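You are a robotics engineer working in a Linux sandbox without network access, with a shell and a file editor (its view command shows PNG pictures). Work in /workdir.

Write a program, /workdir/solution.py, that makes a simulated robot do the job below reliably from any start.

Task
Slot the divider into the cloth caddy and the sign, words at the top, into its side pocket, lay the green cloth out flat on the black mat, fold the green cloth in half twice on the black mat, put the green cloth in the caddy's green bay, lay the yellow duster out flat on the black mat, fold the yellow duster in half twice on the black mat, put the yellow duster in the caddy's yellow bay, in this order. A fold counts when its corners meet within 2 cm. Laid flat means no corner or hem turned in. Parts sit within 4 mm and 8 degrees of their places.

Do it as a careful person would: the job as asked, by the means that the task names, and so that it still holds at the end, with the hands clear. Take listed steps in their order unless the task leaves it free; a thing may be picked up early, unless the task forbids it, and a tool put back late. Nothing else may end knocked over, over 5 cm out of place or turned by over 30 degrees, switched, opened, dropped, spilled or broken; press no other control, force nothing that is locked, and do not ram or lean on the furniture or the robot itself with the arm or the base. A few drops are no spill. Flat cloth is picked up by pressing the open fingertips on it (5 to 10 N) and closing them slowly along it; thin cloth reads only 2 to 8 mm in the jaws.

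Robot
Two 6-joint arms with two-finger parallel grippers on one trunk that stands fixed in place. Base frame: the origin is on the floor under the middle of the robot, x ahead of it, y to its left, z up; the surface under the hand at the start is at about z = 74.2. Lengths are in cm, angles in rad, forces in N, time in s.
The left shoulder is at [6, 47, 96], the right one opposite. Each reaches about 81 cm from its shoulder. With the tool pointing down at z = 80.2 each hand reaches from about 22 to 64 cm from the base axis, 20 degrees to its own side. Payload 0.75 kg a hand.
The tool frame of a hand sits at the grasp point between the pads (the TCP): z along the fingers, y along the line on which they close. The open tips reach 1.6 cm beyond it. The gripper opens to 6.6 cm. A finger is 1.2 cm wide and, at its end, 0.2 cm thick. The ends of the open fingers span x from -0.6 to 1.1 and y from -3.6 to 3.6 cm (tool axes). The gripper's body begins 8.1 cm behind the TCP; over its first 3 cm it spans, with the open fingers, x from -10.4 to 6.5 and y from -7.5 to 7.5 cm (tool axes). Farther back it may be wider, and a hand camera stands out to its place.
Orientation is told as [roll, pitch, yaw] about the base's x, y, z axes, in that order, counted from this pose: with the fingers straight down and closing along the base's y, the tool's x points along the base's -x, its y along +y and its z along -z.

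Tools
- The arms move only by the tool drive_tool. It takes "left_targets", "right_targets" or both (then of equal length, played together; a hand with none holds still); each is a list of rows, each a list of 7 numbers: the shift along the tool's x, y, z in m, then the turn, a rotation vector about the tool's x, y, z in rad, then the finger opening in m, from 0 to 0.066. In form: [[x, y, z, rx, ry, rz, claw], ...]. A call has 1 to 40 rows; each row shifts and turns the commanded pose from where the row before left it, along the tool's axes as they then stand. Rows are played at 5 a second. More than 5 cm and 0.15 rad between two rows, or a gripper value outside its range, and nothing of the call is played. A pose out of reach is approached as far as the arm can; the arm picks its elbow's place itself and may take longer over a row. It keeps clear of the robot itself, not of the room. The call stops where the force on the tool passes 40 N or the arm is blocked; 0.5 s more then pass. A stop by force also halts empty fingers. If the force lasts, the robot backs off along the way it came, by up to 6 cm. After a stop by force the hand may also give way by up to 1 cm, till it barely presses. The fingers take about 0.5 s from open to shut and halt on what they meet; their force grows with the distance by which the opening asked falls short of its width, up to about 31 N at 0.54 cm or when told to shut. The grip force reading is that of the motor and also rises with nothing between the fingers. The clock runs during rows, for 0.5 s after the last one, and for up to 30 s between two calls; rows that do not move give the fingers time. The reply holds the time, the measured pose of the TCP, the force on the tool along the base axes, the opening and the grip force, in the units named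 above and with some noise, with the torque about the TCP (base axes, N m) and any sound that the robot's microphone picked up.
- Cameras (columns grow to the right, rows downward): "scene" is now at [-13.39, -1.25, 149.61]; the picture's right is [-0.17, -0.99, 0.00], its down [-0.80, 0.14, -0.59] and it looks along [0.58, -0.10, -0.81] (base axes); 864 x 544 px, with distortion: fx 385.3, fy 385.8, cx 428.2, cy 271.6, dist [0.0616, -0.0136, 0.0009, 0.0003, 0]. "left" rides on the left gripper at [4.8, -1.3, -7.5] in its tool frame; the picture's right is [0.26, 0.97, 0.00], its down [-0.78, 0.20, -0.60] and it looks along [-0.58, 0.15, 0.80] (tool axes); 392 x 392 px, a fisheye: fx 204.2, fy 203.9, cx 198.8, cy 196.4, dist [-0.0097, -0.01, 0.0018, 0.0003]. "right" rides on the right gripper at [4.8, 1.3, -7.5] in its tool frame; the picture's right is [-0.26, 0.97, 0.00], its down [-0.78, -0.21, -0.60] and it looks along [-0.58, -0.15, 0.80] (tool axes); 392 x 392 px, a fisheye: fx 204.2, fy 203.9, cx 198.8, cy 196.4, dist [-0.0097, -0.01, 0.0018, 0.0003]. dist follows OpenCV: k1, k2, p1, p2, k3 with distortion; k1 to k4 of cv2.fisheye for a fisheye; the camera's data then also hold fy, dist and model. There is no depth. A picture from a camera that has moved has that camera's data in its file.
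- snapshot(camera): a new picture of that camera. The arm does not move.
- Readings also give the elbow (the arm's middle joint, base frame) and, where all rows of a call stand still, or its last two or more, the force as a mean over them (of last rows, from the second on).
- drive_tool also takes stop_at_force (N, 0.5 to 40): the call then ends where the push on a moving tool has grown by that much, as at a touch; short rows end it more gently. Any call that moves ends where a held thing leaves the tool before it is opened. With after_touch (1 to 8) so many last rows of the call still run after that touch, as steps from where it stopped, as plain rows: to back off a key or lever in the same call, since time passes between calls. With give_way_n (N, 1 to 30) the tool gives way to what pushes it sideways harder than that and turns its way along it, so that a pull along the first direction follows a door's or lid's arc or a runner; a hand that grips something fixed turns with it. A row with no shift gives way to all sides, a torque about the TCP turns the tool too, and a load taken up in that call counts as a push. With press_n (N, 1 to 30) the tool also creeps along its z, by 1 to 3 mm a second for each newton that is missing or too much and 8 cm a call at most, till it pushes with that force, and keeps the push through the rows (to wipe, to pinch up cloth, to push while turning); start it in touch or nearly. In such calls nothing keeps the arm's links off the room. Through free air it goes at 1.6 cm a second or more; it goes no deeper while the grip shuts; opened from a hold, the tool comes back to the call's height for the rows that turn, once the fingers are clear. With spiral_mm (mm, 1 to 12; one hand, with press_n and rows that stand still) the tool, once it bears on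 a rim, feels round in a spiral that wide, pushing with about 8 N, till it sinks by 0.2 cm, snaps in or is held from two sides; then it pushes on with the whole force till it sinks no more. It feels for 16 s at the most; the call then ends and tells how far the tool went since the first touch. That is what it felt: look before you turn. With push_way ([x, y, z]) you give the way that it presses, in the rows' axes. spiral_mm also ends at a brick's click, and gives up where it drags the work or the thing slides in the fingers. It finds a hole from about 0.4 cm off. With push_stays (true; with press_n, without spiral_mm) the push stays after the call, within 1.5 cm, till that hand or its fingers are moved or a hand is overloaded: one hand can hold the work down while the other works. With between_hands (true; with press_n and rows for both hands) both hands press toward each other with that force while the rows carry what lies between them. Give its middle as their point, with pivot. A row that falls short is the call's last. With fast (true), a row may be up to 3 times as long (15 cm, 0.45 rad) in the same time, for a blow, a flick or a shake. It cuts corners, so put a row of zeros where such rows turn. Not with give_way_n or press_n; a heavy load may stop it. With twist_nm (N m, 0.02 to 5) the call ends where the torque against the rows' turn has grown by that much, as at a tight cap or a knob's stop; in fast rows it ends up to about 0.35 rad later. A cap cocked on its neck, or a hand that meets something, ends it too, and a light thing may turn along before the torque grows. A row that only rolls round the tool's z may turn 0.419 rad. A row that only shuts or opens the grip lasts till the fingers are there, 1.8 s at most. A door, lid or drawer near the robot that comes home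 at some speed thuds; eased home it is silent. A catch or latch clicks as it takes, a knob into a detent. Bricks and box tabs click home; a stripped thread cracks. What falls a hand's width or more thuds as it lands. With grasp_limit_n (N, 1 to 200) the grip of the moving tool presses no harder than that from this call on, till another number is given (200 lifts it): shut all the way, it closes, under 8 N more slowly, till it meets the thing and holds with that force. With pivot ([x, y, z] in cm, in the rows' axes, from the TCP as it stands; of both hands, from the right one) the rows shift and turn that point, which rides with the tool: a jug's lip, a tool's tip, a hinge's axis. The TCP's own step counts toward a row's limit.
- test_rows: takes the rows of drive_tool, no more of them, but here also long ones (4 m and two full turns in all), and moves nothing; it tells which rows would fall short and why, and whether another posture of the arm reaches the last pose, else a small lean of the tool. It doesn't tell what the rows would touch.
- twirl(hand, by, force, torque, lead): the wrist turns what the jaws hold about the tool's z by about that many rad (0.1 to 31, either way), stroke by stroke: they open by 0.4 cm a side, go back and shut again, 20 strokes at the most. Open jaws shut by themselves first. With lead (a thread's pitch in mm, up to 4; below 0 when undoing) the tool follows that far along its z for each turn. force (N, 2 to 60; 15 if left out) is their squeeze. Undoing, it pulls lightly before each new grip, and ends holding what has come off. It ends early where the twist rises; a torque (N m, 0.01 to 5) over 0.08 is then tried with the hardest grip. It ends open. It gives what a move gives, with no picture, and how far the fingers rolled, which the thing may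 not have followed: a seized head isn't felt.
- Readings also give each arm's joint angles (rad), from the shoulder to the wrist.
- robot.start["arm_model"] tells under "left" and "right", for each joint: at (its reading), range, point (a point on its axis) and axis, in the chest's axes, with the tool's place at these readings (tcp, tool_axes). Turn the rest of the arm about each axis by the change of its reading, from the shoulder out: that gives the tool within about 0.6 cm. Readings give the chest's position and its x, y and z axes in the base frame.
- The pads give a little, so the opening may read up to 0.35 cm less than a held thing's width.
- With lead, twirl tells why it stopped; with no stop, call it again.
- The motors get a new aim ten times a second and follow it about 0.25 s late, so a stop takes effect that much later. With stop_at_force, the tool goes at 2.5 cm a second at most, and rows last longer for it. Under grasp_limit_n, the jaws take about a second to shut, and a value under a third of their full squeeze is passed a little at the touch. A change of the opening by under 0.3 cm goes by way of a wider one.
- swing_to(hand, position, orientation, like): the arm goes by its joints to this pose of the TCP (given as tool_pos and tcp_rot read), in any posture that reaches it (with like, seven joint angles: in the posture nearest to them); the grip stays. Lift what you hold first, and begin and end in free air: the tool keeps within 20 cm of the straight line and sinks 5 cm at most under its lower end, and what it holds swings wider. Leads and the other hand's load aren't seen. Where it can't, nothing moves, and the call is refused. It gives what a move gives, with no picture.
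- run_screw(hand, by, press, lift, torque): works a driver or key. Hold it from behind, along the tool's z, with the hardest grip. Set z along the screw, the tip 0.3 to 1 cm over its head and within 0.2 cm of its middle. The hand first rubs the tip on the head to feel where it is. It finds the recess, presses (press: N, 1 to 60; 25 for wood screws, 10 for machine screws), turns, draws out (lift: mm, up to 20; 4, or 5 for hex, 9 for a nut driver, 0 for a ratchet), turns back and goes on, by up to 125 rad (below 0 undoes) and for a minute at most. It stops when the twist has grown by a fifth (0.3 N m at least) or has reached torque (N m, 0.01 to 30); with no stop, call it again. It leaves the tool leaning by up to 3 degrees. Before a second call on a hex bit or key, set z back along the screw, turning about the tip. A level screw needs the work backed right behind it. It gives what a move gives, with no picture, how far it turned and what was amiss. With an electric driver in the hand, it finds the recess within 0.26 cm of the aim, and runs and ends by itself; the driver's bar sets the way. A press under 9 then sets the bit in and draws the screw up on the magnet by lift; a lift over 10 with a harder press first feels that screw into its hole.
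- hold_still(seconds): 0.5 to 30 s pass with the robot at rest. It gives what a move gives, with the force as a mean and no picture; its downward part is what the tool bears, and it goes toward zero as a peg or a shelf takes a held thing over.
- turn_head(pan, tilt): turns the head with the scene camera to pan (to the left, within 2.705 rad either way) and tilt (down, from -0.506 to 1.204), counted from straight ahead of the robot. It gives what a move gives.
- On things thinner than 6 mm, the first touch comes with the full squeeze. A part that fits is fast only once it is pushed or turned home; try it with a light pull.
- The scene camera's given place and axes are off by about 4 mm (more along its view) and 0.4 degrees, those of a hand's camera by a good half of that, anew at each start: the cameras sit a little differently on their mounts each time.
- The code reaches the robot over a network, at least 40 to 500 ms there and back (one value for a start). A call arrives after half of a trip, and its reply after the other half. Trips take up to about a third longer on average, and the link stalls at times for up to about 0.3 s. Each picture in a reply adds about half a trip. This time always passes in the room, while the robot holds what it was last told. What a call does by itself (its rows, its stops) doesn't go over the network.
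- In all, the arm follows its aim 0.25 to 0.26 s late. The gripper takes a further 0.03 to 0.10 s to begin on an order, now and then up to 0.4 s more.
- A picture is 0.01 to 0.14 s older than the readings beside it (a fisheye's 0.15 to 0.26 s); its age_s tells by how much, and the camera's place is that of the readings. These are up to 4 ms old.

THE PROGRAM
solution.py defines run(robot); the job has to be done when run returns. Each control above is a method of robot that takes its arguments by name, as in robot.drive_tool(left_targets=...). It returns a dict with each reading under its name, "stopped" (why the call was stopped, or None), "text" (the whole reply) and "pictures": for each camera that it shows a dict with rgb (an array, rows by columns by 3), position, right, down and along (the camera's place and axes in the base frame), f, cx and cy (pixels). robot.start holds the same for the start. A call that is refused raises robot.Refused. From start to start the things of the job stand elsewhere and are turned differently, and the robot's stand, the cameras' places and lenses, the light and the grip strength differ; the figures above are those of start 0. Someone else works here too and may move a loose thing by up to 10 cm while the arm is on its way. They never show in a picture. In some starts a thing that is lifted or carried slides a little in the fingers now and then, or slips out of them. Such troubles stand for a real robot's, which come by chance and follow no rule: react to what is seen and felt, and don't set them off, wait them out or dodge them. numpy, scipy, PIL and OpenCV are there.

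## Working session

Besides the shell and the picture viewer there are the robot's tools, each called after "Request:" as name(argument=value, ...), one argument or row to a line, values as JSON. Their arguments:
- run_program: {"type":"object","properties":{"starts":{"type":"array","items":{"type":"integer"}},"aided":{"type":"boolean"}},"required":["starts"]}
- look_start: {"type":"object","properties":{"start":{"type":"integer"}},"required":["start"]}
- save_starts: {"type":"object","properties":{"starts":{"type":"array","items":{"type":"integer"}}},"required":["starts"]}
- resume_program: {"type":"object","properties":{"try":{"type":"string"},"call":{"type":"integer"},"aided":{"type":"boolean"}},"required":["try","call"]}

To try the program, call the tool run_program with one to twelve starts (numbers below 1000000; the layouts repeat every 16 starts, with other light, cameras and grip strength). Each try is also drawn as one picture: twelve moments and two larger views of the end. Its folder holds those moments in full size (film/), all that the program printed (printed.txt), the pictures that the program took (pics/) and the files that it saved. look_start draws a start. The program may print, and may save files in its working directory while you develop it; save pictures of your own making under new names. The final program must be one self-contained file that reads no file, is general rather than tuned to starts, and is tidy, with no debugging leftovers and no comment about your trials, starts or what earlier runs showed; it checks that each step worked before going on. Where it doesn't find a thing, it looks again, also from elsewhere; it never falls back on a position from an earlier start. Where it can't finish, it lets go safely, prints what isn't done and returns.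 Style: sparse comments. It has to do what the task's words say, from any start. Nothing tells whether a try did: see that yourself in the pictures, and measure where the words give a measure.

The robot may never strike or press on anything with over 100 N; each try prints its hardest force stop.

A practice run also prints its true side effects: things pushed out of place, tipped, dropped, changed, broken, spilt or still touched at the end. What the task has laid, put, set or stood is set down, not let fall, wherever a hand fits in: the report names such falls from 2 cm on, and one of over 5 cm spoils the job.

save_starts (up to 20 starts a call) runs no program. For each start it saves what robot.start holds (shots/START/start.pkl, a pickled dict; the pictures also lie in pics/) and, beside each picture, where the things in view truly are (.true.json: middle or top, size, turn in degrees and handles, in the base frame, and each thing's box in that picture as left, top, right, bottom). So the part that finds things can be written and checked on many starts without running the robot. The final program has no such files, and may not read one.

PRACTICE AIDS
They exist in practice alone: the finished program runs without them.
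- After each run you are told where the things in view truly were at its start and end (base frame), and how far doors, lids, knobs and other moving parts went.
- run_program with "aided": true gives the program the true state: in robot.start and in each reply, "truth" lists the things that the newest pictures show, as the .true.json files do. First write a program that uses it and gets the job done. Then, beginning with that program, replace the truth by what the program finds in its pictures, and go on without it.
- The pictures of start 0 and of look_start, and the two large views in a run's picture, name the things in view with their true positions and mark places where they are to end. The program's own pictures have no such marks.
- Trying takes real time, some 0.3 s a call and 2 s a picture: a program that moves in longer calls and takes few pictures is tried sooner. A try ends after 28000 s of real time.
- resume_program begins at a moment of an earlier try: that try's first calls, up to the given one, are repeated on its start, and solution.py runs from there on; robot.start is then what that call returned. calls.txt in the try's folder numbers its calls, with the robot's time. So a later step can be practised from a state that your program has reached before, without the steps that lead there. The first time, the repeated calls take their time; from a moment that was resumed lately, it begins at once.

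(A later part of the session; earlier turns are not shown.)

Request:
run_program(
  starts=[0,1,2,3,9,13],
)

```text
start 0: the program crashed; ended at 32 s after 26 calls; force stops 0; side effects: none; picture: runs/007_start0/film.png
truly, at the start (base frame, cm): red divider middle [49.1, -4.4, 76.7], turned -99.0 degrees; white sign middle [39.9, -11.1, 77.7], turned -113.0 degrees; green cloth middle [36.3, 24.5, 76.8], its own corners [[39.5, 33.0, 74.5], [32.6, 26.1, 74.3], [31.8, 15.7, 74.4], [36.8, 34.6, 78.0]], 19% lying open; black mat top [47.7, -6.5, 74.2], turned -90.0 degrees; caddy's green bay top [38.4, -36.0, 74.4], turned -90.0 degrees; yellow duster middle [56.7, 24.0, 75.5], its own corners [[58.2, 31.0, 74.1], [60.7, 19.9, 74.1], [59.5, 19.0, 77.2], [52.8, 35.1, 74.2]], 31% lying open; caddy's yellow bay top [57.6, -36.0, 74.4], turned -90.0 degrees; cloth caddy middle [48.0, -37.0, 76.0], turned -90.0 degrees
truly, at the end (base frame, cm): red divider middle [49.1, -4.4, 76.7], turned -99.0 degrees; white sign middle [39.9, -11.1, 77.7], turned -113.0 degrees; green cloth middle [36.3, 24.5, 76.8], its own corners [[39.5, 33.0, 74.5], [32.6, 26.1, 74.3], [31.8, 15.7, 74.4], [36.8, 34.6, 78.0]], 19% lying open; black mat top [47.7, -6.5, 74.2], turned -90.0 degrees; caddy's green bay top [38.4, -36.0, 74.4], turned -90.0 degrees; yellow duster middle [56.7, 24.0, 75.5], its own corners [[58.2, 31.0, 74.1], [60.7, 19.9, 74.1], [59.5, 19.0, 77.2], [52.8, 35.1, 74.2]], 31% lying open; caddy's yellow bay top [57.6, -36.0, 74.4], turned -90.0 degrees; cloth caddy middle [48.0, -37.0, 76.0], turned -90.0 degrees
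   close_up left 253 [ 0.49  0.46 -0.09] [ 2.36 -0.14  0.15]
   close_up left 291 [ 0.13 -0.02  0.07] [ 0.01  0.18 -0.07]
   close_up left 225 [ 0.3  -0.25 -0.13] [-0.11  0.54 -0.1 ]
   close_up left 224 [-0.08 -0.05  0.01] [-0.21  0.08 -0.09]
   close_up left 114 [ 0.03  0.16 -0.06] [-0.03  0.   -0.02]
   close_up right 342 [ 0.36  0.46 -0.11] [-0.88 -0.53 -1.66]
   close_up right 238 [-0.21  0.12  0.06] [ 0.13  0.12 -0.05]
   close_up right 194 [-0.06  0.04  0.03] [-0.3  -0.19  0.22]
   close_up right 182 [0.06 0.06 0.07] [0.07 0.06 0.11]
   close_up right 308 [ 0.12 -0.03  0.02] [-0.25 -0.    0.1 ]
divider (array([49.39, -4.15, 76.7 ]), np.float64(81.25674092138088), array([0., 0., 1.]))
Traceback (most recent call last):
  File "solution.py", line 1055, in run
    f.place(f.divider); P('T',rig.reply['time']); f.place(f.sign)
    ~~~~~~~^^^^^^^^^^^
  File "solution.py", line 1013, in place
    held = self.pick(rig.right, plate)
  File "solution.py", line 881, in pick
    self.approach(arm, grasps[0].raised(5))
    ~~~~~~~~~~~~~^^^^^^^^^^^^^^^^^^^^^^^^^^
  File "solution.py", line 871, in approach
    path = [here.raised(max(height - here.pos[2], 0))] * (here.pos[2] < height - 1) + [over, pose]
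           ~~~~~~~~~~~~~~~~~~~~~~~~~~~~~~~~~~~~~~~~~~~~^~~~~~~~~~~~~~~~~~~~~~~~~~~~
TypeError: can't multiply sequence by non-int of type 'numpy.bool'

start 1: the program crashed; ended at 33 s after 26 calls; force stops 0; side effects: none; picture: runs/007_start1/film.png
truly, at the start (base frame, cm): red divider middle [52.1, -8.3, 76.7], turned -116.0 degrees; white sign middle [42.7, -10.6, 77.7], turned -76.0 degrees; green cloth middle [37.0, 18.4, 77.0], its own corners [[42.8, 25.4, 74.6], [33.9, 20.5, 74.3], [29.9, 11.3, 74.8], [40.1, 28.1, 79.7]], 20% lying open; black mat top [47.7, -6.5, 74.2], turned -90.0 degrees; caddy's green bay top [38.4, -36.0, 74.4], turned -90.0 degrees; yellow duster middle [56.7, 24.0, 75.5], its own corners [[58.2, 31.0, 74.1], [60.7, 20.0, 74.1], [59.5, 19.0, 77.2], [52.7, 35.1, 74.2]], 31% lying open; caddy's yellow bay top [57.6, -36.0, 74.4], turned -90.0 degrees; cloth caddy middle [48.0, -37.0, 76.0], turned -90.0 degrees
truly, at the end (base frame, cm): red divider middle [52.1, -8.3, 76.7], turned -116.0 degrees; white sign middle [42.7, -10.6, 77.7], turned -76.0 degrees; green cloth middle [37.0, 18.4, 77.0], its own corners [[42.8, 25.4, 74.6], [33.9, 20.5, 74.3], [29.9, 11.3, 74.8], [40.1, 28.1, 79.7]], 20% lying open; black mat top [47.7, -6.5, 74.2], turned -90.0 degrees; caddy's green bay top [38.4, -36.0, 74.4], turned -90.0 degrees; yellow duster middle [56.7, 24.0, 75.5], its own corners [[58.2, 31.0, 74.1], [60.7, 20.0, 74.1], [59.5, 19.0, 77.2], [52.7, 35.1, 74.2]], 31% lying open; caddy's yellow bay top [57.6, -36.0, 74.4], turned -90.0 degrees; cloth caddy middle [48.0, -37.0, 76.0], turned -90.0 degrees
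   close_up left 247 [-0.27 -0.75  0.19] [-0.49 -2.55 -2.41]
   close_up left 274 [-0.02  0.03 -0.03] [-0.04  0.25 -0.13]
   close_up left 209 [ 0.21  0.24 -0.32] [-0.15  0.18 -0.16]
   close_up left 222 [-0.05  0.03  0.01] [ 0.03 -0.27 -0.09]
   close_up left 99 [-0.07  0.04  0.03] [-0.16  0.01  0.  ]
   close_up right 350 [ 0.19 -0.76 -0.11] [-4.54 -1.34  4.54]
   close_up right 234 [ 0.13 -0.12  0.05] [-0.24  0.07 -0.05]
   close_up right 178 [ 0.1   0.12 -0.02] [-0.28 -0.1  -0.12]
   close_up right 152 [-0.16 -0.01 -0.17] [ 0.2  -0.16  0.12]
   close_up right 315 [ 0.01  0.07 -0.04] [ 0.07 -0.32  0.06]
divider (array([52.11, -8.51, 76.7 ]), np.float64(63.75014008674717), array([0., 0., 1.]))
Traceback (most recent call last):
  File "solution.py", line 1055, in run
    f.place(f.divider); P('T',rig.reply['time']); f.place(f.sign)
    ~~~~~~~^^^^^^^^^^^
  File "solution.py", line 1013, in place
    held = self.pick(rig.right, plate)
  File "solution.py", line 881, in pick
    self.approach(arm, grasps[0].raised(5))
    ~~~~~~~~~~~~~^^^^^^^^^^^^^^^^^^^^^^^^^^
  File "solution.py", line 871, in approach
    path = [here.raised(max(height - here.pos[2], 0))] * (here.pos[2] < height - 1) + [over, pose]
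           ~~~~~~~~~~~~~~~~~~~~~~~~~~~~~~~~~~~~~~~~~~~~^~~~~~~~~~~~~~~~~~~~~~~~~~~~
TypeError: can't multiply sequence by non-int of type 'numpy.bool'

start 2: the program crashed; ended at 34 s after 26 calls; force stops 0; side effects: none; picture: runs/007_start2/film.png
truly, at the start (base frame, cm): red divider middle [54.6, -0.7, 76.7], turned -90.0 degrees; white sign middle [50.0, 8.1, 77.7], turned -125.0 degrees; green cloth middle [38.3, 35.3, 77.0], its own corners [[44.4, 42.5, 74.8], [35.5, 38.1, 74.3], [31.3, 28.3, 74.3], [43.6, 43.6, 78.7]], 19% lying open; black mat top [47.7, 3.5, 74.2], turned -90.0 degrees; caddy's green bay top [38.4, -26.0, 74.4], turned -90.0 degrees; yellow duster middle [56.7, 34.0, 75.5], its own corners [[58.2, 41.0, 74.1], [60.7, 29.9, 74.1], [59.5, 29.0, 77.2], [52.8, 45.1, 74.2]], 31% lying open; caddy's yellow bay top [57.6, -26.0, 74.4], turned -90.0 degrees; light switch middle [78.7, -65.0, 115.0], turned to 9.0 degrees (shut -9.0, open 9.0)
truly, at the end (base frame, cm): red divider middle [54.6, -0.7, 76.7], turned -90.0 degrees; white sign middle [50.0, 8.1, 77.7], turned -125.0 degrees; green cloth middle [38.3, 35.3, 77.0], its own corners [[44.4, 42.5, 74.8], [35.5, 38.1, 74.3], [31.3, 28.3, 74.3], [43.6, 43.6, 78.7]], 19% lying open; black mat top [47.7, 3.5, 74.2], turned -90.0 degrees; caddy's green bay top [38.4, -26.0, 74.4], turned -90.0 degrees; yellow duster middle [56.7, 34.0, 75.5], its own corners [[58.2, 41.0, 74.1], [60.7, 29.9, 74.1], [59.5, 29.0, 77.2], [52.8, 45.1, 74.2]], 31% lying open; caddy's yellow bay top [57.6, -26.0, 74.4], turned -90.0 degrees; cloth caddy middle [48.0, -27.0, 76.0], turned -90.0 degrees
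truly, parts that move: light switch turns from -9 (shut) to 9 (open) degrees: 9 at the start, 9 to 9 on the way, 9 at the end
   close_up left 248 [0.35 1.34 0.26] [-0.41  2.45  3.16]
   close_up left 294 [ 0.1  -0.11 -0.06] [-0.2  -0.02 -0.13]
   close_up left 226 [ 0.22 -0.28 -0.23] [ 0.15  0.36 -0.05]
   close_up left 223 [-0.15 -0.12  0.13] [-0.44  0.52 -0.23]
   close_up left 115 [ 0.05  0.2  -0.13] [ 0.14  0.18 -0.02]
   close_up right 336 [0.13 1.07 0.25] [ 1.41  0.51 -2.77]
   close_up right 233 [0.08 0.06 0.13] [-0.05  0.13  0.01]
   close_up right 170 [-0.1  -0.06 -0.07] [-0.26  0.02 -0.14]
   close_up right 187 [ 0.   -0.01  0.  ] [0.12 0.05 0.13]
   close_up right 311 [-0.04  0.09  0.04] [-0.12  0.11  0.05]
divider (array([54.93,  0.43, 76.7 ]), np.float64(89.11355449988197), array([0., 0., 1.]))
Traceback (most recent call last):
  File "solution.py", line 1055, in run
    f.place(f.divider); P('T',rig.reply['time']); f.place(f.sign)
    ~~~~~~~^^^^^^^^^^^
  File "solution.py", line 1013, in place
    held = self.pick(rig.right, plate)
  File "solution.py", line 881, in pick
    self.approach(arm, grasps[0].raised(5))
    ~~~~~~~~~~~~~^^^^^^^^^^^^^^^^^^^^^^^^^^
  File "solution.py", line 871, in approach
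    path = [here.raised(max(height - here.pos[2], 0))] * (here.pos[2] < height - 1) + [over, pose]
           ~~~~~~~~~~~~~~~~~~~~~~~~~~~~~~~~~~~~~~~~~~~~^~~~~~~~~~~~~~~~~~~~~~~~~~~~
TypeError: can't multiply sequence by non-int of type 'numpy.bool'

start 3: the program crashed; ended at 35 s after 26 calls; force stops 0; side effects: none; picture: runs/007_start3/film.png
truly, at the start (base frame, cm): red divider middle [53.5, 7.5, 76.7], turned -82.0 degrees; white sign middle [49.8, -9.1, 77.7], turned -130.0 degrees; green cloth middle [37.9, 29.4, 76.9], its own corners [[43.7, 36.2, 74.7], [35.7, 32.0, 74.3], [30.5, 24.0, 74.4], [44.0, 36.7, 76.0]], 19% lying open; black mat top [47.7, 3.5, 74.2], turned -90.0 degrees; caddy's green bay top [38.4, -26.0, 74.4], turned -90.0 degrees; yellow duster middle [56.7, 34.0, 75.5], its own corners [[58.2, 41.0, 74.1], [60.7, 29.9, 74.1], [59.5, 29.0, 77.2], [52.8, 45.1, 74.2]], 31% lying open; caddy's yellow bay top [57.6, -26.0, 74.4], turned -90.0 degrees; cloth caddy middle [48.0, -27.0, 76.0], turned -90.0 degrees
truly, at the end (base frame, cm): red divider middle [53.5, 7.5, 76.7], turned -82.0 degrees; white sign middle [49.8, -9.1, 77.7], turned -130.0 degrees; green cloth middle [37.9, 29.4, 76.9], its own corners [[43.7, 36.2, 74.7], [35.7, 32.0, 74.3], [30.5, 24.0, 74.4], [44.0, 36.7, 76.0]], 19% lying open; black mat top [47.7, 3.5, 74.2], turned -90.0 degrees; caddy's green bay top [38.4, -26.0, 74.4], turned -90.0 degrees; yellow duster middle [56.7, 34.0, 75.5], its own corners [[58.2, 41.0, 74.1], [60.7, 29.9, 74.1], [59.5, 29.0, 77.2], [52.8, 45.1, 74.2]], 31% lying open; caddy's yellow bay top [57.6, -26.0, 74.4], turned -90.0 degrees; cloth caddy middle [48.0, -27.0, 76.0], turned -90.0 degrees
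   close_up left 236 [ 0.33 -0.58 -0.17] [ 1.53 -1.79 -2.51]
   close_up left 264 [ 0.03 -0.2   0.11] [-0.24  0.28  0.17]
   close_up left 215 [ 0.26 -0.13 -0.01] [-0.08  0.28 -0.04]
   close_up left 200 [-0.09  0.12 -0.07] [ 0.08 -0.36 -0.14]
   close_up left 102 [-0.07  0.09  0.04] [-0.04 -0.05  0.02]
   close_up right 339 [-0.88 -0.58  0.64] [ 1.34 -1.13  0.59]
   close_up right 219 [ 0.26 -0.08 -0.02] [ 0.64 -0.21 -0.03]
   close_up right 174 [-0.06 -0.8  -0.37] [-0.1   0.02  0.02]
   close_up right 169 [-0.21 -0.07 -0.15] [-0.05  0.05  0.04]
   close_up right 319 [ 0.16 -0.01  0.01] [0.04 0.09 0.04]
divider (array([53.49,  6.71, 76.7 ]), np.float64(97.18922871665562), array([0., 0., 1.]))
Traceback (most recent call last):
  File "solution.py", line 1055, in run
    f.place(f.divider); P('T',rig.reply['time']); f.place(f.sign)
    ~~~~~~~^^^^^^^^^^^
  File "solution.py", line 1013, in place
    held = self.pick(rig.right, plate)
  File "solution.py", line 881, in pick
    self.approach(arm, grasps[0].raised(5))
    ~~~~~~~~~~~~~^^^^^^^^^^^^^^^^^^^^^^^^^^
  File "solution.py", line 871, in approach
    path = [here.raised(max(height - here.pos[2], 0))] * (here.pos[2] < height - 1) + [over, pose]
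           ~~~~~~~~~~~~~~~~~~~~~~~~~~~~~~~~~~~~~~~~~~~~^~~~~~~~~~~~~~~~~~~~~~~~~~~~
TypeError: can't multiply sequence by non-int of type 'numpy.bool'

start 9: the program crashed; ended at 35 s after 26 calls; force stops 0; side effects: none; picture: runs/007_start9/film.png
truly, at the start (base frame, cm): red divider middle [57.9, -12.5, 76.7], turned -65.0 degrees; white sign middle [49.6, -6.8, 77.7], turned -86.0 degrees; green cloth middle [34.9, 25.7, 76.9], its own corners [[38.7, 34.0, 74.7], [31.5, 27.7, 74.3], [29.7, 17.9, 74.3], [35.9, 35.7, 77.7]], 19% lying open; black mat top [47.7, -6.5, 74.2], turned -90.0 degrees; caddy's green bay top [38.4, -36.0, 74.4], turned -90.0 degrees; yellow duster middle [56.7, 24.0, 75.5], its own corners [[58.2, 31.0, 74.1], [60.7, 19.9, 74.1], [59.5, 19.0, 77.2], [52.8, 35.1, 74.2]], 31% lying open; caddy's yellow bay top [57.6, -36.0, 74.4], turned -90.0 degrees
truly, at the end (base frame, cm): red divider middle [57.9, -12.5, 76.7], turned -65.0 degrees; white sign middle [49.6, -6.8, 77.7], turned -86.0 degrees; green cloth middle [34.9, 25.7, 76.9], its own corners [[38.7, 34.0, 74.7], [31.5, 27.7, 74.3], [29.7, 17.9, 74.3], [35.9, 35.7, 77.7]], 19% lying open; black mat top [47.7, -6.5, 74.2], turned -90.0 degrees; caddy's green bay top [38.4, -36.0, 74.4], turned -90.0 degrees; yellow duster middle [56.7, 24.0, 75.5], its own corners [[58.2, 31.0, 74.1], [60.7, 19.9, 74.1], [59.5, 19.0, 77.2], [52.8, 35.1, 74.2]], 31% lying open; caddy's yellow bay top [57.6, -36.0, 74.4], turned -90.0 degrees; cloth caddy middle [48.0, -37.0, 76.0], turned -90.0 degrees
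   close_up left 248 [0.1  0.65 0.11] [ 2.21 -1.4  -0.99]
   close_up left 293 [ 0.07  0.04 -0.11] [-0.18 -0.08  0.06]
   close_up left 197 [ 0.15 -0.03  0.02] [-0.27 -0.16  0.11]
   close_up left 213 [-0.19  0.11 -0.12] [ 0.02 -0.22 -0.03]
   close_up left 114 [0.01 0.01 0.  ] [ 0.04 -0.1   0.02]
   close_up right 344 [-0.51  0.95  0.57] [ 3.12  0.63 -2.9 ]
   close_up right 239 [-0.16  0.04 -0.09] [-0.02  0.07  0.09]
   close_up right 179 [-0.08 -0.49 -0.28] [-0.17 -0.04 -0.12]
   close_up right 166 [-0.04  0.03  0.01] [ 0.13 -0.07  0.19]
   close_up right 299 [ 0.14  0.01 -0.01] [0.14 0.22 0.04]
divider (array([ 57.75, -12.13,  76.7 ]), np.float64(115.88132705434454), array([0., 0., 1.]))
Traceback (most recent call last):
  File "solution.py", line 1055, in run
    f.place(f.divider); P('T',rig.reply['time']); f.place(f.sign)
    ~~~~~~~^^^^^^^^^^^
  File "solution.py", line 1013, in place
    held = self.pick(rig.right, plate)
  File "solution.py", line 881, in pick
    self.approach(arm, grasps[0].raised(5))
    ~~~~~~~~~~~~~^^^^^^^^^^^^^^^^^^^^^^^^^^
  File "solution.py", line 871, in approach
    path = [here.raised(max(height - here.pos[2], 0))] * (here.pos[2] < height - 1) + [over, pose]
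           ~~~~~~~~~~~~~~~~~~~~~~~~~~~~~~~~~~~~~~~~~~~~^~~~~~~~~~~~~~~~~~~~~~~~~~~~
TypeError: can't multiply sequence by non-int of type 'numpy.bool'

start 13: the program crashed; ended at 40 s after 26 calls; force stops 0; side effects: none; picture: runs/007_start13/film.png
truly, at the start (base frame, cm): red divider middle [47.3, 8.9, 76.7], turned -74.0 degrees; white sign middle [39.6, -7.8, 77.7], turned -89.0 degrees; green cloth middle [35.8, 35.8, 76.9], its own corners [[39.2, 44.3, 74.5], [32.0, 37.4, 74.3], [30.4, 28.5, 74.3], [37.3, 45.7, 78.0]], 19% lying open; black mat top [47.7, 3.5, 74.2], turned -90.0 degrees; caddy's green bay top [38.4, -26.0, 74.4], turned -90.0 degrees; yellow duster middle [62.2, 33.0, 75.6], its own corners [[64.2, 41.1, 74.1], [66.0, 28.5, 74.1], [61.8, 31.9, 77.7], [58.2, 44.5, 74.1]], 33% lying open; caddy's yellow bay top [57.6, -26.0, 74.4], turned -90.0 degrees; cloth caddy middle [48.0, -27.0, 76.0], turned -90.0 degrees
truly, at the end (base frame, cm): red divider middle [47.3, 8.9, 76.7], turned -74.0 degrees; white sign middle [39.6, -7.8, 77.7], turned -89.0 degrees; green cloth middle [35.8, 35.8, 76.9], its own corners [[39.2, 44.3, 74.5], [32.0, 37.4, 74.3], [30.4, 28.5, 74.3], [37.3, 45.7, 78.0]], 19% lying open; black mat top [47.7, 3.5, 74.2], turned -90.0 degrees; caddy's green bay top [38.4, -26.0, 74.4], turned -90.0 degrees; yellow duster middle [62.2, 33.0, 75.6], its own corners [[64.2, 41.1, 74.1], [66.0, 28.5, 74.1], [61.8, 31.9, 77.7], [58.2, 44.5, 74.1]], 33% lying open; caddy's yellow bay top [57.6, -26.0, 74.4], turned -90.0 degrees; cloth caddy middle [48.0, -27.0, 76.0], turned -90.0 degrees
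   close_up left 256 [0.97 1.04 0.06] [ 2.08 -1.28 -0.53]
   close_up left 290 [ 0.02 -0.15 -0.03] [-0.07  0.19 -0.15]
   close_up left 226 [ 0.2  -0.37 -0.23] [ 0.13  0.62 -0.15]
   close_up left 222 [-0.02 -0.05  0.05] [-0.29  0.04 -0.03]
   close_up left 114 [ 0.03  0.2  -0.01] [ 0.12 -0.08  0.01]
   close_up right 314 [0.32 1.36 0.34] [ 1.25 -2.09  2.36]
   close_up right 226 [0.1  0.07 0.17] [-0.13  0.26 -0.04]
   close_up right 177 [-0.06 -0.09 -0.  ] [-0.09 -0.   -0.21]
   close_up right 167 [-0.06 -0.05 -0.05] [ 0.06 -0.06  0.08]
   close_up right 312 [-0.02  0.18  0.05] [-0.04  0.07  0.  ]
divider (array([48.06, 10.07, 76.7 ]), np.float64(106.29100506766143), array([0., 0., 1.]))
Traceback (most recent call last):
  File "solution.py", line 1055, in run
    f.place(f.divider); P('T',rig.reply['time']); f.place(f.sign)
    ~~~~~~~^^^^^^^^^^^
  File "solution.py", line 1013, in place
    held = self.pick(rig.right, plate)
  File "solution.py", line 881, in pick
    self.approach(arm, grasps[0].raised(5))
    ~~~~~~~~~~~~~^^^^^^^^^^^^^^^^^^^^^^^^^^
  File "solution.py", line 871, in approach
    path = [here.raised(max(height - here.pos[2], 0))] * (here.pos[2] < height - 1) + [over, pose]
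           ~~~~~~~~~~~~~~~~~~~~~~~~~~~~~~~~~~~~~~~~~~~~^~~~~~~~~~~~~~~~~~~~~~~~~~~~
TypeError: can't multiply sequence by non-int of type 'numpy.bool'
```

```bash
cd /workdir; ls; ls src dev runs; wc -l src/* dev/*
```

```text
dev
pics
runs
shots
solution.py
src
start0
v
dev:
calib.pkl
dbg.py
p_calib.py
p_contact.py
p_plates.py
p_play.py
t1.py
t2.py
t3.py
t4.py
t5.py
t6.py
t7.py
t8.py
util.py

runs:
002_start0
003_start0
004_start1
004_start13
004_start2
004_start8
005_start3
005_start4
006_start5
006_start6
007_start0
007_start1
007_start13
007_start2
007_start3
007_start9

src:
a_geom.py
b_edges.py
c_arm.py
d_world.py
e_plates.py
   106 src/a_geom.py
   130 src/b_edges.py
   279 src/c_arm.py
   220 src/d_world.py
   282 src/e_plates.py
  1431 dev/calib.pkl
    32 dev/dbg.py
    36 dev/p_calib.py
    30 dev/p_contact.py
     8 dev/p_plates.py
    10 dev/p_play.py
    18 dev/t1.py
     9 dev/t2.py
    35 dev/t3.py
    45 dev/t4.py
    45 dev/t5.py
    54 dev/t6.py
    15 dev/t7.py
    17 dev/t8.py
    19 dev/util.py
  2821 total
```

```bash
cd /workdir; cat src/a_geom.py src/b_edges.py
```

```text
import re
from itertools import product

import cv2
import numpy as np
from scipy import ndimage as ndi
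from scipy.optimize import least_squares
from scipy.spatial.transform import Rotation

UP = np.array([0.0, 0.0, 1.0])
POINT_DOWN = np.diag([-1.0, 1.0, -1.0])


def unit(v):
    v = np.asarray(v, float)
    return v / np.maximum(np.linalg.norm(v, axis=-1, keepdims=True), 1e-9)


def norm(v):
    return float(np.linalg.norm(v))


def turn(vector):
    return cv2.Rodrigues(np.asarray(vector, float))[0]


def turn_of(matrix):
    return Rotation.from_matrix(matrix).as_rotvec()


def wrap(angle, period=2 * np.pi):
    return (angle + period / 2) % period - period / 2


def at(xy, z):
    xy = np.asarray(xy, float)[..., :2]
    return np.concatenate([xy, np.broadcast_to(z, xy.shape[:-1])[..., None]], -1)


def heading(angle):
    return np.array([np.cos(angle), np.sin(angle)])


def angle_of(v):
    return float(np.arctan2(v[1], v[0]))


def left_of(v):
    return np.array([-v[1], v[0]])


class View:
    """A picture with its camera model."""

    def __init__(self, picture):
        self.rgb = np.asarray(picture["rgb"])
        self.pos = np.array(picture["position"], float)
        u, _, vt = np.linalg.svd(np.array([picture[k] for k in ("right", "down", "along")], float).T)
        self.axes = u @ vt
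        self.focal = np.array([picture["f"], picture.get("fy", picture["f"])], float)
        self.centre = np.array([picture["cx"], picture["cy"]], float)
        self.dist = np.array(picture["dist"], float)
        self.fisheye = picture["model"] == "fisheye"

    def project(self, points, pos=None, axes=None):
        p = (np.asarray(points, float) - (self.pos if pos is None else pos)) @ (self.axes if axes is None else axes)
        k = self.dist
        if self.fisheye:
            r = np.maximum(np.hypot(p[..., 0], p[..., 1]), 1e-9)
            t = np.arctan2(r, p[..., 2])
            s = np.minimum(t * t, 3.0)
            xy = p[..., :2] * (t * (1 + s * (k[0] + s * (k[1] + s * (k[2] + s * k[3])))) / r)[..., None]
        else:
            x, y = np.moveaxis(p[..., :2] / np.maximum(p[..., 2:], 1e-3), -1, 0)
            s = np.minimum(x * x + y * y, 3.0)
            g = 1 + s * (k[0] + s * (k[1] + s * k[4]))
            xy = np.stack([x * g + 2 * k[2] * x * y + k[3] * (s + 2 * x * x),
                           y * g + k[2] * (s + 2 * y * y) + 2 * k[3] * x * y], -1)
        return xy * self.focal + self.centre

    def rays(self, pixels):
        pixels = np.asarray(pixels, float)
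        xy = (pixels.reshape(-1, 2) - self.centre) / self.focal
        k = self.dist
        if self.fisheye:
            r = np.maximum(np.linalg.norm(xy, axis=1), 1e-9)
            t = r
            for _ in range(5):
                s = t * t
                t = r / (1 + s * (k[0] + s * (k[1] + s * (k[2] + s * k[3]))))
            d = np.c_[xy * (np.sin(t) / r)[:, None], np.cos(t)]
        else:
            d = unit(at(cv2.undistortPoints(xy[:, None], np.eye(3), k)[:, 0], 1.0))
        return (d @ self.axes.T).reshape(pixels.shape[:-1] + (3,))

    def on_plane(self, pixels, z):
        d = self.rays(pixels)
        return self.pos + d * ((z - self.pos[2]) / np.minimum(d[..., 2], -0.02))[..., None]


def sample(image, pixels, outside=0.0):
    pixels = np.asarray(pixels, np.float32)
    grid = pixels if pixels.ndim == 3 else pixels.reshape(-1, 1, 2)
    out = cv2.remap(image, np.ascontiguousarray(grid), None, cv2.INTER_LINEAR,
                    borderMode=cv2.BORDER_CONSTANT, borderValue=(outside,) * 3)
    return out.reshape(pixels.shape[:-1] + image.shape[2:])


TABLE, DARK, WHITE, GREEN, YELLOW, RED = (1 << k for k in range(6))
ANY = 255
TABLE_COLOUR = np.array([117.0, 143.0, 175.0])


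def table_colour(rgb):
    r, g, b = np.moveaxis(cv2.blur(rgb, (5, 5))[::3, ::3].astype(float) + 1, -1, 0)
    blue, share = np.log(b / r), (g - r) / np.maximum(b - r, 1)
    likely = (blue > 0.2) & (blue < 0.8) & (share > 0.25) & (share < 0.75) & (g > 75) & (b < 252)
    if likely.sum() < 400:
        return None
    likely &= blue > np.percentile(blue[likely], 85) - 0.12
    return np.array([np.median(c[likely]) for c in (r, g, b)])


def classify(rgb, table):
    """Bit mask of colour classes, after balancing the picture on the table's blue."""
    smooth = cv2.GaussianBlur(rgb.astype(np.float32), (0, 0), 0.6) * (TABLE_COLOUR / table).astype(np.float32)
    r, g, b = np.moveaxis(np.log(smooth + 6), -1, 0)
    light = smooth.mean(-1)
    green = (g - r > 0.2) & (g - b > 0.13)
    yellow = (r - b > 0.42) & (g - b > 0.33) & (r - g > -0.06) & (r - g < 0.42) & (light > 30)
    red = (r - g > 0.5) & (r - b > 0.5) & (light > 25)
    blue = (b - r > 0.22) & (b > g) & (light > 70)
    plain = ~(green | yellow | red | blue)
    out = np.zeros(light.shape, np.uint8)
    for bit, where in ((TABLE, blue), (GREEN, green), (YELLOW, yellow), (RED, red),
                       (DARK, plain & (light <= 100)), (WHITE, plain & (light > 100))):
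        out[where] = bit
    return out


class Edges:
    """Points along model edges, with the colour classes expected on their two sides."""

    FIELDS = ("points", "along", "outward", "inner", "outer", "weight")

    def __init__(self, *parts):
        for field in self.FIELDS:
            setattr(self, field, np.concatenate([getattr(p, field) for p in parts]) if parts else None)

    @staticmethod
    def line(a, b, outward, inner, outer, step=1.0, weight=1.0):
        a, b = np.asarray(a, float), np.asarray(b, float)
        n = max(2, int(norm(b - a) / step))
        e = Edges()
        e.points = a + np.linspace(0, 1, n + 2)[1:-1, None] * (b - a)
        e.along, e.outward = np.tile(unit(b - a), (n, 1)), np.tile(unit(outward), (n, 1))
        e.inner, e.outer, e.weight = np.full(n, inner, np.uint8), np.full(n, outer, np.uint8), np.full(n, weight)
        return e

    @staticmethod
    def rectangle(centre, size, inner, outer, step=1.0, weight=1.0):
        half = np.array([size[0], size[1], 0]) / 2
        parts = []
        for axis in (0, 1):
            side, out = np.eye(3)[1 - axis] * half, np.eye(3)[axis]
            for sign in (-1, 1):
                middle = np.asarray(centre) + sign * out * half
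                parts.append(Edges.line(middle - side, middle + side, sign * out, inner, outer, step, weight))
        return Edges(*parts)

    @staticmethod
    def silhouette(centre, size, eye, inner, outer, step=1.0, weight=1.0, foot=1.0):
        """Outline of a box as seen from eye; foot weighs its bottom edges."""
        half, parts, e = np.asarray(size) / 2, [], np.eye(3)
        eye = np.asarray(eye) - centre
        for i, j, k in ((0, 1, 2), (0, 2, 1), (1, 2, 0)):
            for si in (-1, 1):
                for sj in (-1, 1):
                    if (si * eye[i] > half[i]) != (sj * eye[j] > half[j]):
                        middle = centre + si * half[i] * e[i] + sj * half[j] * e[j]
                        parts.append(Edges.line(middle - half[k] * e[k], middle + half[k] * e[k], middle - centre, inner,
                                                outer, step, weight * (foot if j == 2 and sj < 0 else 1.0)))
        return Edges(*parts)

    def moved(self, pos, axes):
        e = Edges(self)
        e.points, e.along, e.outward = self.points @ axes.T + pos, self.along @ axes.T, self.outward @ axes.T
        return e


def find_edges(view, edges, project, reach):
    """Searches across each model edge; gives the pixels found, the edge normals and which were found."""
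    pixels = project(edges.points)
    along = unit(project(edges.points + 0.05 * edges.along) - pixels)
    normal = np.stack([-along[:, 1], along[:, 0]], 1)
    normal *= np.where(((project(edges.points + 0.05 * edges.outward) - pixels) * normal).sum(1) < 0, -1, 1)[:, None]
    offsets = np.arange(-reach - 3, reach + 4)
    grid = (pixels[:, None] + offsets[:, None] * normal[:, None]).astype(np.float32)
    classes = cv2.remap(view.classes, grid, None, cv2.INTER_NEAREST, borderMode=cv2.BORDER_CONSTANT)
    inner, outer = (classes & edges.inner[:, None]) > 0, (classes & edges.outer[:, None]) > 0
    n = 2 * reach + 1
    score = sum(inner[:, k:k + n].astype(float) for k in (0, 1, 2)) + sum(outer[:, k:k + n] for k in (4, 5, 6))
    score = np.where(inner[:, 1:1 + n] & outer[:, 5:5 + n], score, 0) - np.abs(offsets[3:-3]) / (reach + 1.0)
    rough = pixels + offsets[3:-3][score.argmax(1)][:, None] * normal
    fine = np.arange(-2.5, 2.6, 0.5)
    colour = view.rgb.astype(np.float32)
    for _ in range(2):
        grid = rough[:, None] + fine[:, None] * normal[:, None]
        profile = sum(sample(colour, grid + k * along[:, None]) for k in (-1, 0, 1)) / 3
        a, b = profile[:, :2].mean(1), profile[:, -2:].mean(1)
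        contrast = np.maximum(((a - b) ** 2).sum(1), 1e-6)
        share = np.clip(((profile - b[:, None]) * (a - b)[:, None]).sum(2) / contrast[:, None], 0, 1)
        rough = rough + ((share - 0.5).sum(1) * 0.5)[:, None] * normal
    return rough, normal, (score.max(1) >= 4) & (contrast > 25 ** 2)


def fit_edges(view, model, projector, x, spread, reaches):
    """Fits parameters x so that model(x), drawn by projector(x), lies on the picture's edges."""
    x, prior, spread = np.array(x, float), np.array(x, float), np.asarray(spread, float)
    for reach in reaches:
        edges = model(x)
        pixels, normal, found = find_edges(view, edges, projector(x), reach)
        points, pixels, normal, weight = edges.points[found], pixels[found], normal[found], edges.weight[found]
        if len(points) < 6:
            return x, 0, np.diag(spread ** 2)

        def misfit(p):
            return ((projector(p)(points) - pixels) * normal).sum(1)

        for scale in np.maximum(reach * np.array([0.6, 0.35, 0.2, 0.15]), 0.5):
            r = misfit(x)
            jac = np.stack([(misfit(x + 1e-4 * d) - r) / 1e-4 for d in np.eye(len(x))], 1)
            w = weight / (1 + (r / scale) ** 2) ** 2 / (2.0 + 2 * scale) ** 2
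            information = jac.T @ (jac * w[:, None]) + np.diag(spread ** -2)
            x = x - np.linalg.solve(information, jac.T @ (w * r) + (x - prior) / spread ** 2)
    return x, int((np.abs(misfit(x)) < 1.2).sum()), np.linalg.inv(information)
```

```bash
cd /workdir; cat src/c_arm.py
```

```text
SURFACE = 74.2
TIP = 1.6
OPEN = 6.6
ROW_TIME = 0.2
TRIM_LIMIT = np.array([3.0] * 3 + [0.15] * 3)


class Pose:
    """A rigid frame; for a hand also the finger opening."""

    def __init__(self, pos, axes=np.eye(3), grip=None):
        self.pos, self.axes, self.grip = np.array(pos, float), np.array(axes, float), grip

    def __matmul__(self, other):
        if isinstance(other, Pose):
            return Pose(self.pos + self.axes @ other.pos, self.axes @ other.axes)
        return np.asarray(other, float) @ self.axes.T + self.pos

    def inverse(self):
        return Pose(-self.pos @ self.axes, self.axes.T)

    def shifted(self, by, grip=None):
        return Pose(self.pos + by, self.axes, self.grip if grip is None else grip)

    def raised(self, by, grip=None):
        return self.shifted(UP * by, grip)

    def opened(self, grip):
        return Pose(self.pos, self.axes, grip)

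    def twisted(self, twist):
        return Pose(self.pos + twist[:3], turn(twist[3:]) @ self.axes, self.grip)

    def twist_to(self, other):
        return np.r_[other.pos - self.pos, turn_of(other.axes @ self.axes.T)]

    @property
    def yaw(self):
        return angle_of(self.axes[:, 0])

    @property
    def tip(self):
        return self.pos + TIP * self.axes[:, 2]


def level(xy, z, yaw):
    return Pose(at(xy, z), turn(UP * yaw))


def hand_axes(yaw, lean=0.0):
    """Fingers down and leaning towards the heading yaw, closing across that heading."""
    return turn(UP * yaw) @ turn([0, -lean, 0]) @ POINT_DOWN


class Arm:
    """One arm: its reach, its command, and how its true pose differs from the read one."""

    SPREAD = np.r_[[0.04] * 6, [0.5, 0.5, 0.15], [0.2] * 3, [0.004] * 3]
    LOOSENESS = np.diag([0.08] * 3 + [0.003] * 3) ** 2
    FRICTION = np.array([4.0, 10.0, 5.5, 1.0, 1.0, 5.0]) / 1000

    def __init__(self, name, start):
        self.name = name
        model = start["arm_model"][name]
        points = np.array(model["point"]) + start["chest position"]
        self.shoulder = points[1]
        self.side = np.sign(self.shoulder[1])
        self.upper, self.fore = norm(points[3] - points[1]), norm(points[5] - points[3])
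        self.hand = norm(np.array(model["tcp"]) + start["chest position"] - points[5])
        self.information, self.evidence = np.diag(self.SPREAD ** -2), np.zeros(len(self.SPREAD))
        self.offsets = self.evidence.copy()
        self.update(start)
        self.aim = self.sent = self.read.opened(min(self.width, OPEN))
        self.trim, self.lead = np.zeros(6), np.zeros(6)

    def update(self, reply):
        axes = Rotation.from_euler("xyz", reply[self.name + "_tcp_rot"]).as_matrix() @ POINT_DOWN
        self.read = Pose(reply[self.name + "_tool_pos"], axes)
        self.width = reply[self.name + "_grip_width"]
        self.force = np.array(reply.get(self.name + "_mean force", reply[self.name + "_force"]))

    def links(self, pose):
        wrist = pose.pos - self.hand * pose.axes[:, 2]
        span = wrist - self.shoulder
        out, far = unit(at(span, 0.0)), norm(span)
        rise = np.arcsin(span[2] / far) + np.arccos(
            np.clip((self.upper ** 2 + far ** 2 - self.fore ** 2) / (2 * self.upper * far), -1, 1))
        return out, rise, self.shoulder + self.upper * (np.cos(rise) * out + np.sin(rise) * UP), wrist

    def roll(self, pose):
        """Angle of the last joint."""
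        _, _, elbow, wrist = self.links(pose)
        hinge = unit(np.cross(wrist - elbow, pose.axes[:, 2]))
        return float(np.arctan2(hinge @ pose.axes[:, 0], hinge @ pose.axes[:, 1]))

    def slack(self, pose):
        """How far, in cm, the pose lies inside the arm's comfortable range."""
        out, rise, elbow, wrist = self.links(pose)
        fore, z = unit(wrist - elbow), pose.axes[:, 2]
        bend, hinge = np.arccos(np.clip(fore @ z, -1, 1)), unit(np.cross(fore, z))
        span = norm(wrist - self.shoulder)
        return float(min(self.upper + self.fore - 0.6 - span, span - 16, 12 * (rise - 0.19), 12 * (bend - 0.25),
                         12 * (2.1 - bend), 8 * (2.8 - abs(self.roll(pose))), 8 * (hinge @ np.cross(UP, out) - 0.2)))

    def error_basis(self, pose):
        """Twists of the tool (first nine) and its camera (all) per unit of each unknown offset."""
        out, _, elbow, wrist = self.links(pose)
        across, fore, z = np.cross(UP, out), unit(wrist - elbow), pose.axes[:, 2]
        joints = ((UP, self.shoulder), (across, self.shoulder), (across, elbow), (fore, wrist),
                  (unit(np.cross(fore, z)), wrist), (z, wrist))
        lens = pose @ [4.8, -1.3 * self.side, -7.5]
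        turns = [np.r_[np.cross(a, pose.pos - p), a] for a, p in joints + tuple((a, lens) for a in pose.axes.T)]
        shifts = [np.r_[a, 0, 0, 0] for a in (*np.eye(3), *pose.axes.T)]
        return np.array(turns[:6] + shifts + turns[6:]).T

    def error(self, read):
        return self.error_basis(read)[:, :9] @ self.offsets[:9]

    def learn(self, twist, covariance):
        basis, weight = self.error_basis(self.read), np.linalg.inv(covariance + self.LOOSENESS)
        self.information = self.information + basis.T @ weight @ basis
        self.evidence = self.evidence + basis.T @ weight @ twist
        self.offsets = np.linalg.solve(self.information, self.evidence)

    def to_read(self, pose):
        guess = pose.twisted(-self.error(pose))
        return pose.twisted(-self.error(guess))

    @property
    def pose(self):
        return self.read.twisted(self.error(self.read))

    @property
    def goal(self):
        return self.aim.twisted(self.error(self.aim))

    def reaches(self, *poses, slack=0.0):
        return all(self.slack(self.to_read(p)) >= slack for p in poses)

    def bearing(self, point):
        return angle_of(np.asarray(point)[:2] - self.shoulder[:2])

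    def between(self, a, b, share):
        """Pose on the way from a to b, turning the way that the last joint allows."""
        turning = wrap(angle_of(b.axes[:, 1]) - angle_of(a.axes[:, 1]))
        if abs(turning) > 1.0 and min(-a.axes[2, 2], -b.axes[2, 2]) > 0.4:
            expected = self.roll(a) - self.roll(b) + wrap(self.bearing(b.pos) - self.bearing(a.pos))
            turning = expected + wrap(turning - expected)
        rest = turn_of(turn(-UP * turning) @ b.axes @ a.axes.T)
        return Pose(a.pos + share * (b.pos - a.pos), turn(UP * turning * share) @ turn(rest * share) @ a.axes,
                    a.grip + share * (b.grip - a.grip)), abs(turning) + norm(rest)

    def overcome(self, twist, pose):
        """Leads each joint's command by its friction, the way that it is to move."""
        jacobian = self.error_basis(pose)[:, :6]
        step = np.linalg.solve(jacobian, twist)
        self.lead = np.clip(self.lead + 5 * np.sign(step) * np.maximum(np.abs(step) - 3e-4, 0), -self.FRICTION, self.FRICTION)
        return jacobian @ self.lead

    def row_to(self, pose):
        command = pose.twisted(self.trim + self.overcome(self.aim.twist_to(pose), pose))
        shift, spin = (command.pos - self.sent.pos) @ self.sent.axes, turn_of(self.sent.axes.T @ command.axes)
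        shift, spin = shift * min(1.0, 4.95 / max(norm(shift), 1e-9)), spin * min(1.0, 0.148 / max(norm(spin), 1e-9))
        self.aim, self.sent = pose, self.sent @ Pose(shift, turn(spin))
        return [float(v) for v in (*(shift / 100), *spin, np.clip(pose.grip, 0, OPEN) / 100)]

    def resume(self, sent, grip):
        self.sent, self.aim = sent, self.read.opened(grip)

    def body(self, grip):
        """Points on the outside of the hand, in the tool's frame."""
        fingers = [[x, side * (grip / 2 + y), z] for side in (-1, 1) for z, wide, thick in
                   ((TIP, 0.6, 0.2), (0, 0.8, 1.0), (-1.5, 1.0, 1.8), (-3, 1.3, 3.2), (-4.5, 1.8, 4.2), (-6.5, 2.0, 4.2))
                   for x in (-wide, wide) for y in (0, thick)]
        rail = [[x, y, z] for x in (-3.5, 3.5) for y in np.linspace(-7.5, 7.5, 7) for z in (-8.1, -11.5)]
        camera = [[x, y - 1.3 * self.side, z] for x in (3.5, 6.5) for y in (-1.4, 1.4) for z in (-6.4, -9)]
        bracket = [[x, y, z] for x in (-7, -10.4) for y in (-2.5, 2.5) for z in (-8.1, -12)]
        wrist = [[x, y, z] for x in (-3, 3) for y in (-3.5, 3.5) for z in (-15, -19, -23)]
        return np.array(fingers + rail + camera + bracket + wrist)


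class Rig:
    """Moves both arms in true coordinates."""

    def __init__(self, robot):
        self.robot = robot
        self.left, self.right = Arm("left", robot.start), Arm("right", robot.start)
        self.arms = (self.left, self.right)
        self.reply = robot.start

    def other(self, arm):
        return self.right if arm is self.left else self.left

    def note(self, reply):
        self.reply = reply
        for arm in self.arms:
            arm.update(reply)

    def play(self, paths, press_way=None, **options):
        """Plays lists of read poses as rows; gives the reason if it was stopped."""
        for first in range(0, max(len(p) for p in paths.values()), 40):
            rows, trails, grips = {}, {}, {}
            for arm, path in paths.items():
                if press_way is not None:
                    options["push_way"] = [float(v) for v in press_way @ arm.sent.axes]
                rows[arm.name + "_targets"], trails[arm], grips[arm] = [], [arm.sent], [arm.aim.grip]
                for pose in path[first:first + 40]:
                    rows[arm.name + "_targets"].append(arm.row_to(pose))
                    trails[arm].append(arm.sent)
                    grips[arm].append(pose.grip)
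            self.note(self.robot.drive_tool(**rows, **options))
            stopped = self.reply["stopped"]
            for arm in paths:
                number = re.search(r"row (\d+)", stopped or "")
                row = min(int(number.group(1)), len(trails[arm]) - 1) if number else len(trails[arm]) - 1
                if stopped and "row's line" in stopped:
                    end = trails[arm][row]
                    way = unit(end.pos - trails[arm][row - 1].pos)
                    arm.resume(end.shifted(way * ((arm.read.pos - end.pos) @ way)), grips[arm][row])
                elif stopped or arm.name + " hand out of reach" in self.reply["text"]:
                    arm.resume(arm.read, grips[arm][row])
                elif "press_n" in options:
                    way = arm.sent.axes[:, 2] if press_way is None else press_way
                    arm.resume(arm.sent.shifted(way * ((arm.read.pos - arm.sent.pos) @ way + 0.4)), grips[arm][row])
            if stopped:
                return stopped
        return None

    def move(self, paths, speed=20.0, grip_speed=12.0, rest=0, **options):
        """Moves hands together through equally many true poses; speed (cm/s) may be given per leg."""
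        paths = {arm: [p] if isinstance(p, Pose) else list(p) for arm, p in paths.items()}
        legs = max(len(p) for p in paths.values())
        steps = {arm: [arm.aim] for arm in paths}
        for leg, pace in enumerate(np.broadcast_to(speed, legs)):
            ends, count = {}, 1
            for arm, path in paths.items():
                a, b = steps[arm][-1], arm.to_read(path[min(leg, len(path) - 1)])
                ends[arm] = a, b.opened(a.grip if b.grip is None else b.grip)
                count = max(count, norm(b.pos - a.pos) / (pace * ROW_TIME), arm.between(*ends[arm], 0)[1] / 0.13,
                            abs(ends[arm][1].grip - a.grip) / (grip_speed * ROW_TIME))
            count = int(np.ceil(count))
            for arm, (a, b) in ends.items():
                steps[arm] += [arm.between(a, b, k / count)[0] for k in range(1, count + 1)]
        return self.play({arm: s[1:] + [s[-1]] * rest for arm, s in steps.items()}, **options)

    def settle(self, *arms, within=0.2, angle=0.025, rounds=3, weights=(1, 1, 1)):
        """Trims the command in free air until the hands rest where they are aimed."""
        for _ in range(rounds):
            paths = {}
            for arm in arms:
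                miss = arm.read.twist_to(arm.aim)
                if norm(miss[:3] * weights) > within or norm(miss[3:]) > angle:
                    miss *= min(0.8, 1.5 / max(norm(miss[:3]), 1e-6), 0.1 / max(norm(miss[3:]), 1e-6))
                    arm.trim = np.clip(arm.trim + miss, -TRIM_LIMIT, TRIM_LIMIT)
                    arm.overcome(miss, arm.aim)
                    paths[arm] = [arm.aim] * 2
            if not paths or self.play(paths):
                break

    def grip(self, openings, speed=12.0, rest=1, **options):
        count = max(int(np.ceil(abs(o - arm.aim.grip) / (speed * ROW_TIME))) for arm, o in openings.items())
        return self.play({arm: [arm.aim.opened(g) for g in np.r_[np.linspace(arm.aim.grip, o, count + 1)[1:], [o] * rest]]
                          for arm, o in openings.items()}, **options)

    def parked(self, arm):
        return Pose(at(arm.shoulder + [21, -3 * arm.side, 0], SURFACE + 28), hand_axes(0.0), OPEN)

    def park(self, *arms):
        paths = {}
        for arm in arms or self.arms:
            here, home = arm.goal, self.parked(arm)
            if norm(here.pos - home.pos) > 3:
                inward = unit(at(arm.shoulder - here.pos, 0.0))
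                rise = max(SURFACE + 16 - here.pos[2], 0.0)
                paths[arm] = [here.raised(rise / 2), here.shifted(UP * rise + inward * rise / 3), home]
        if paths:
            self.move(paths, 22)
```

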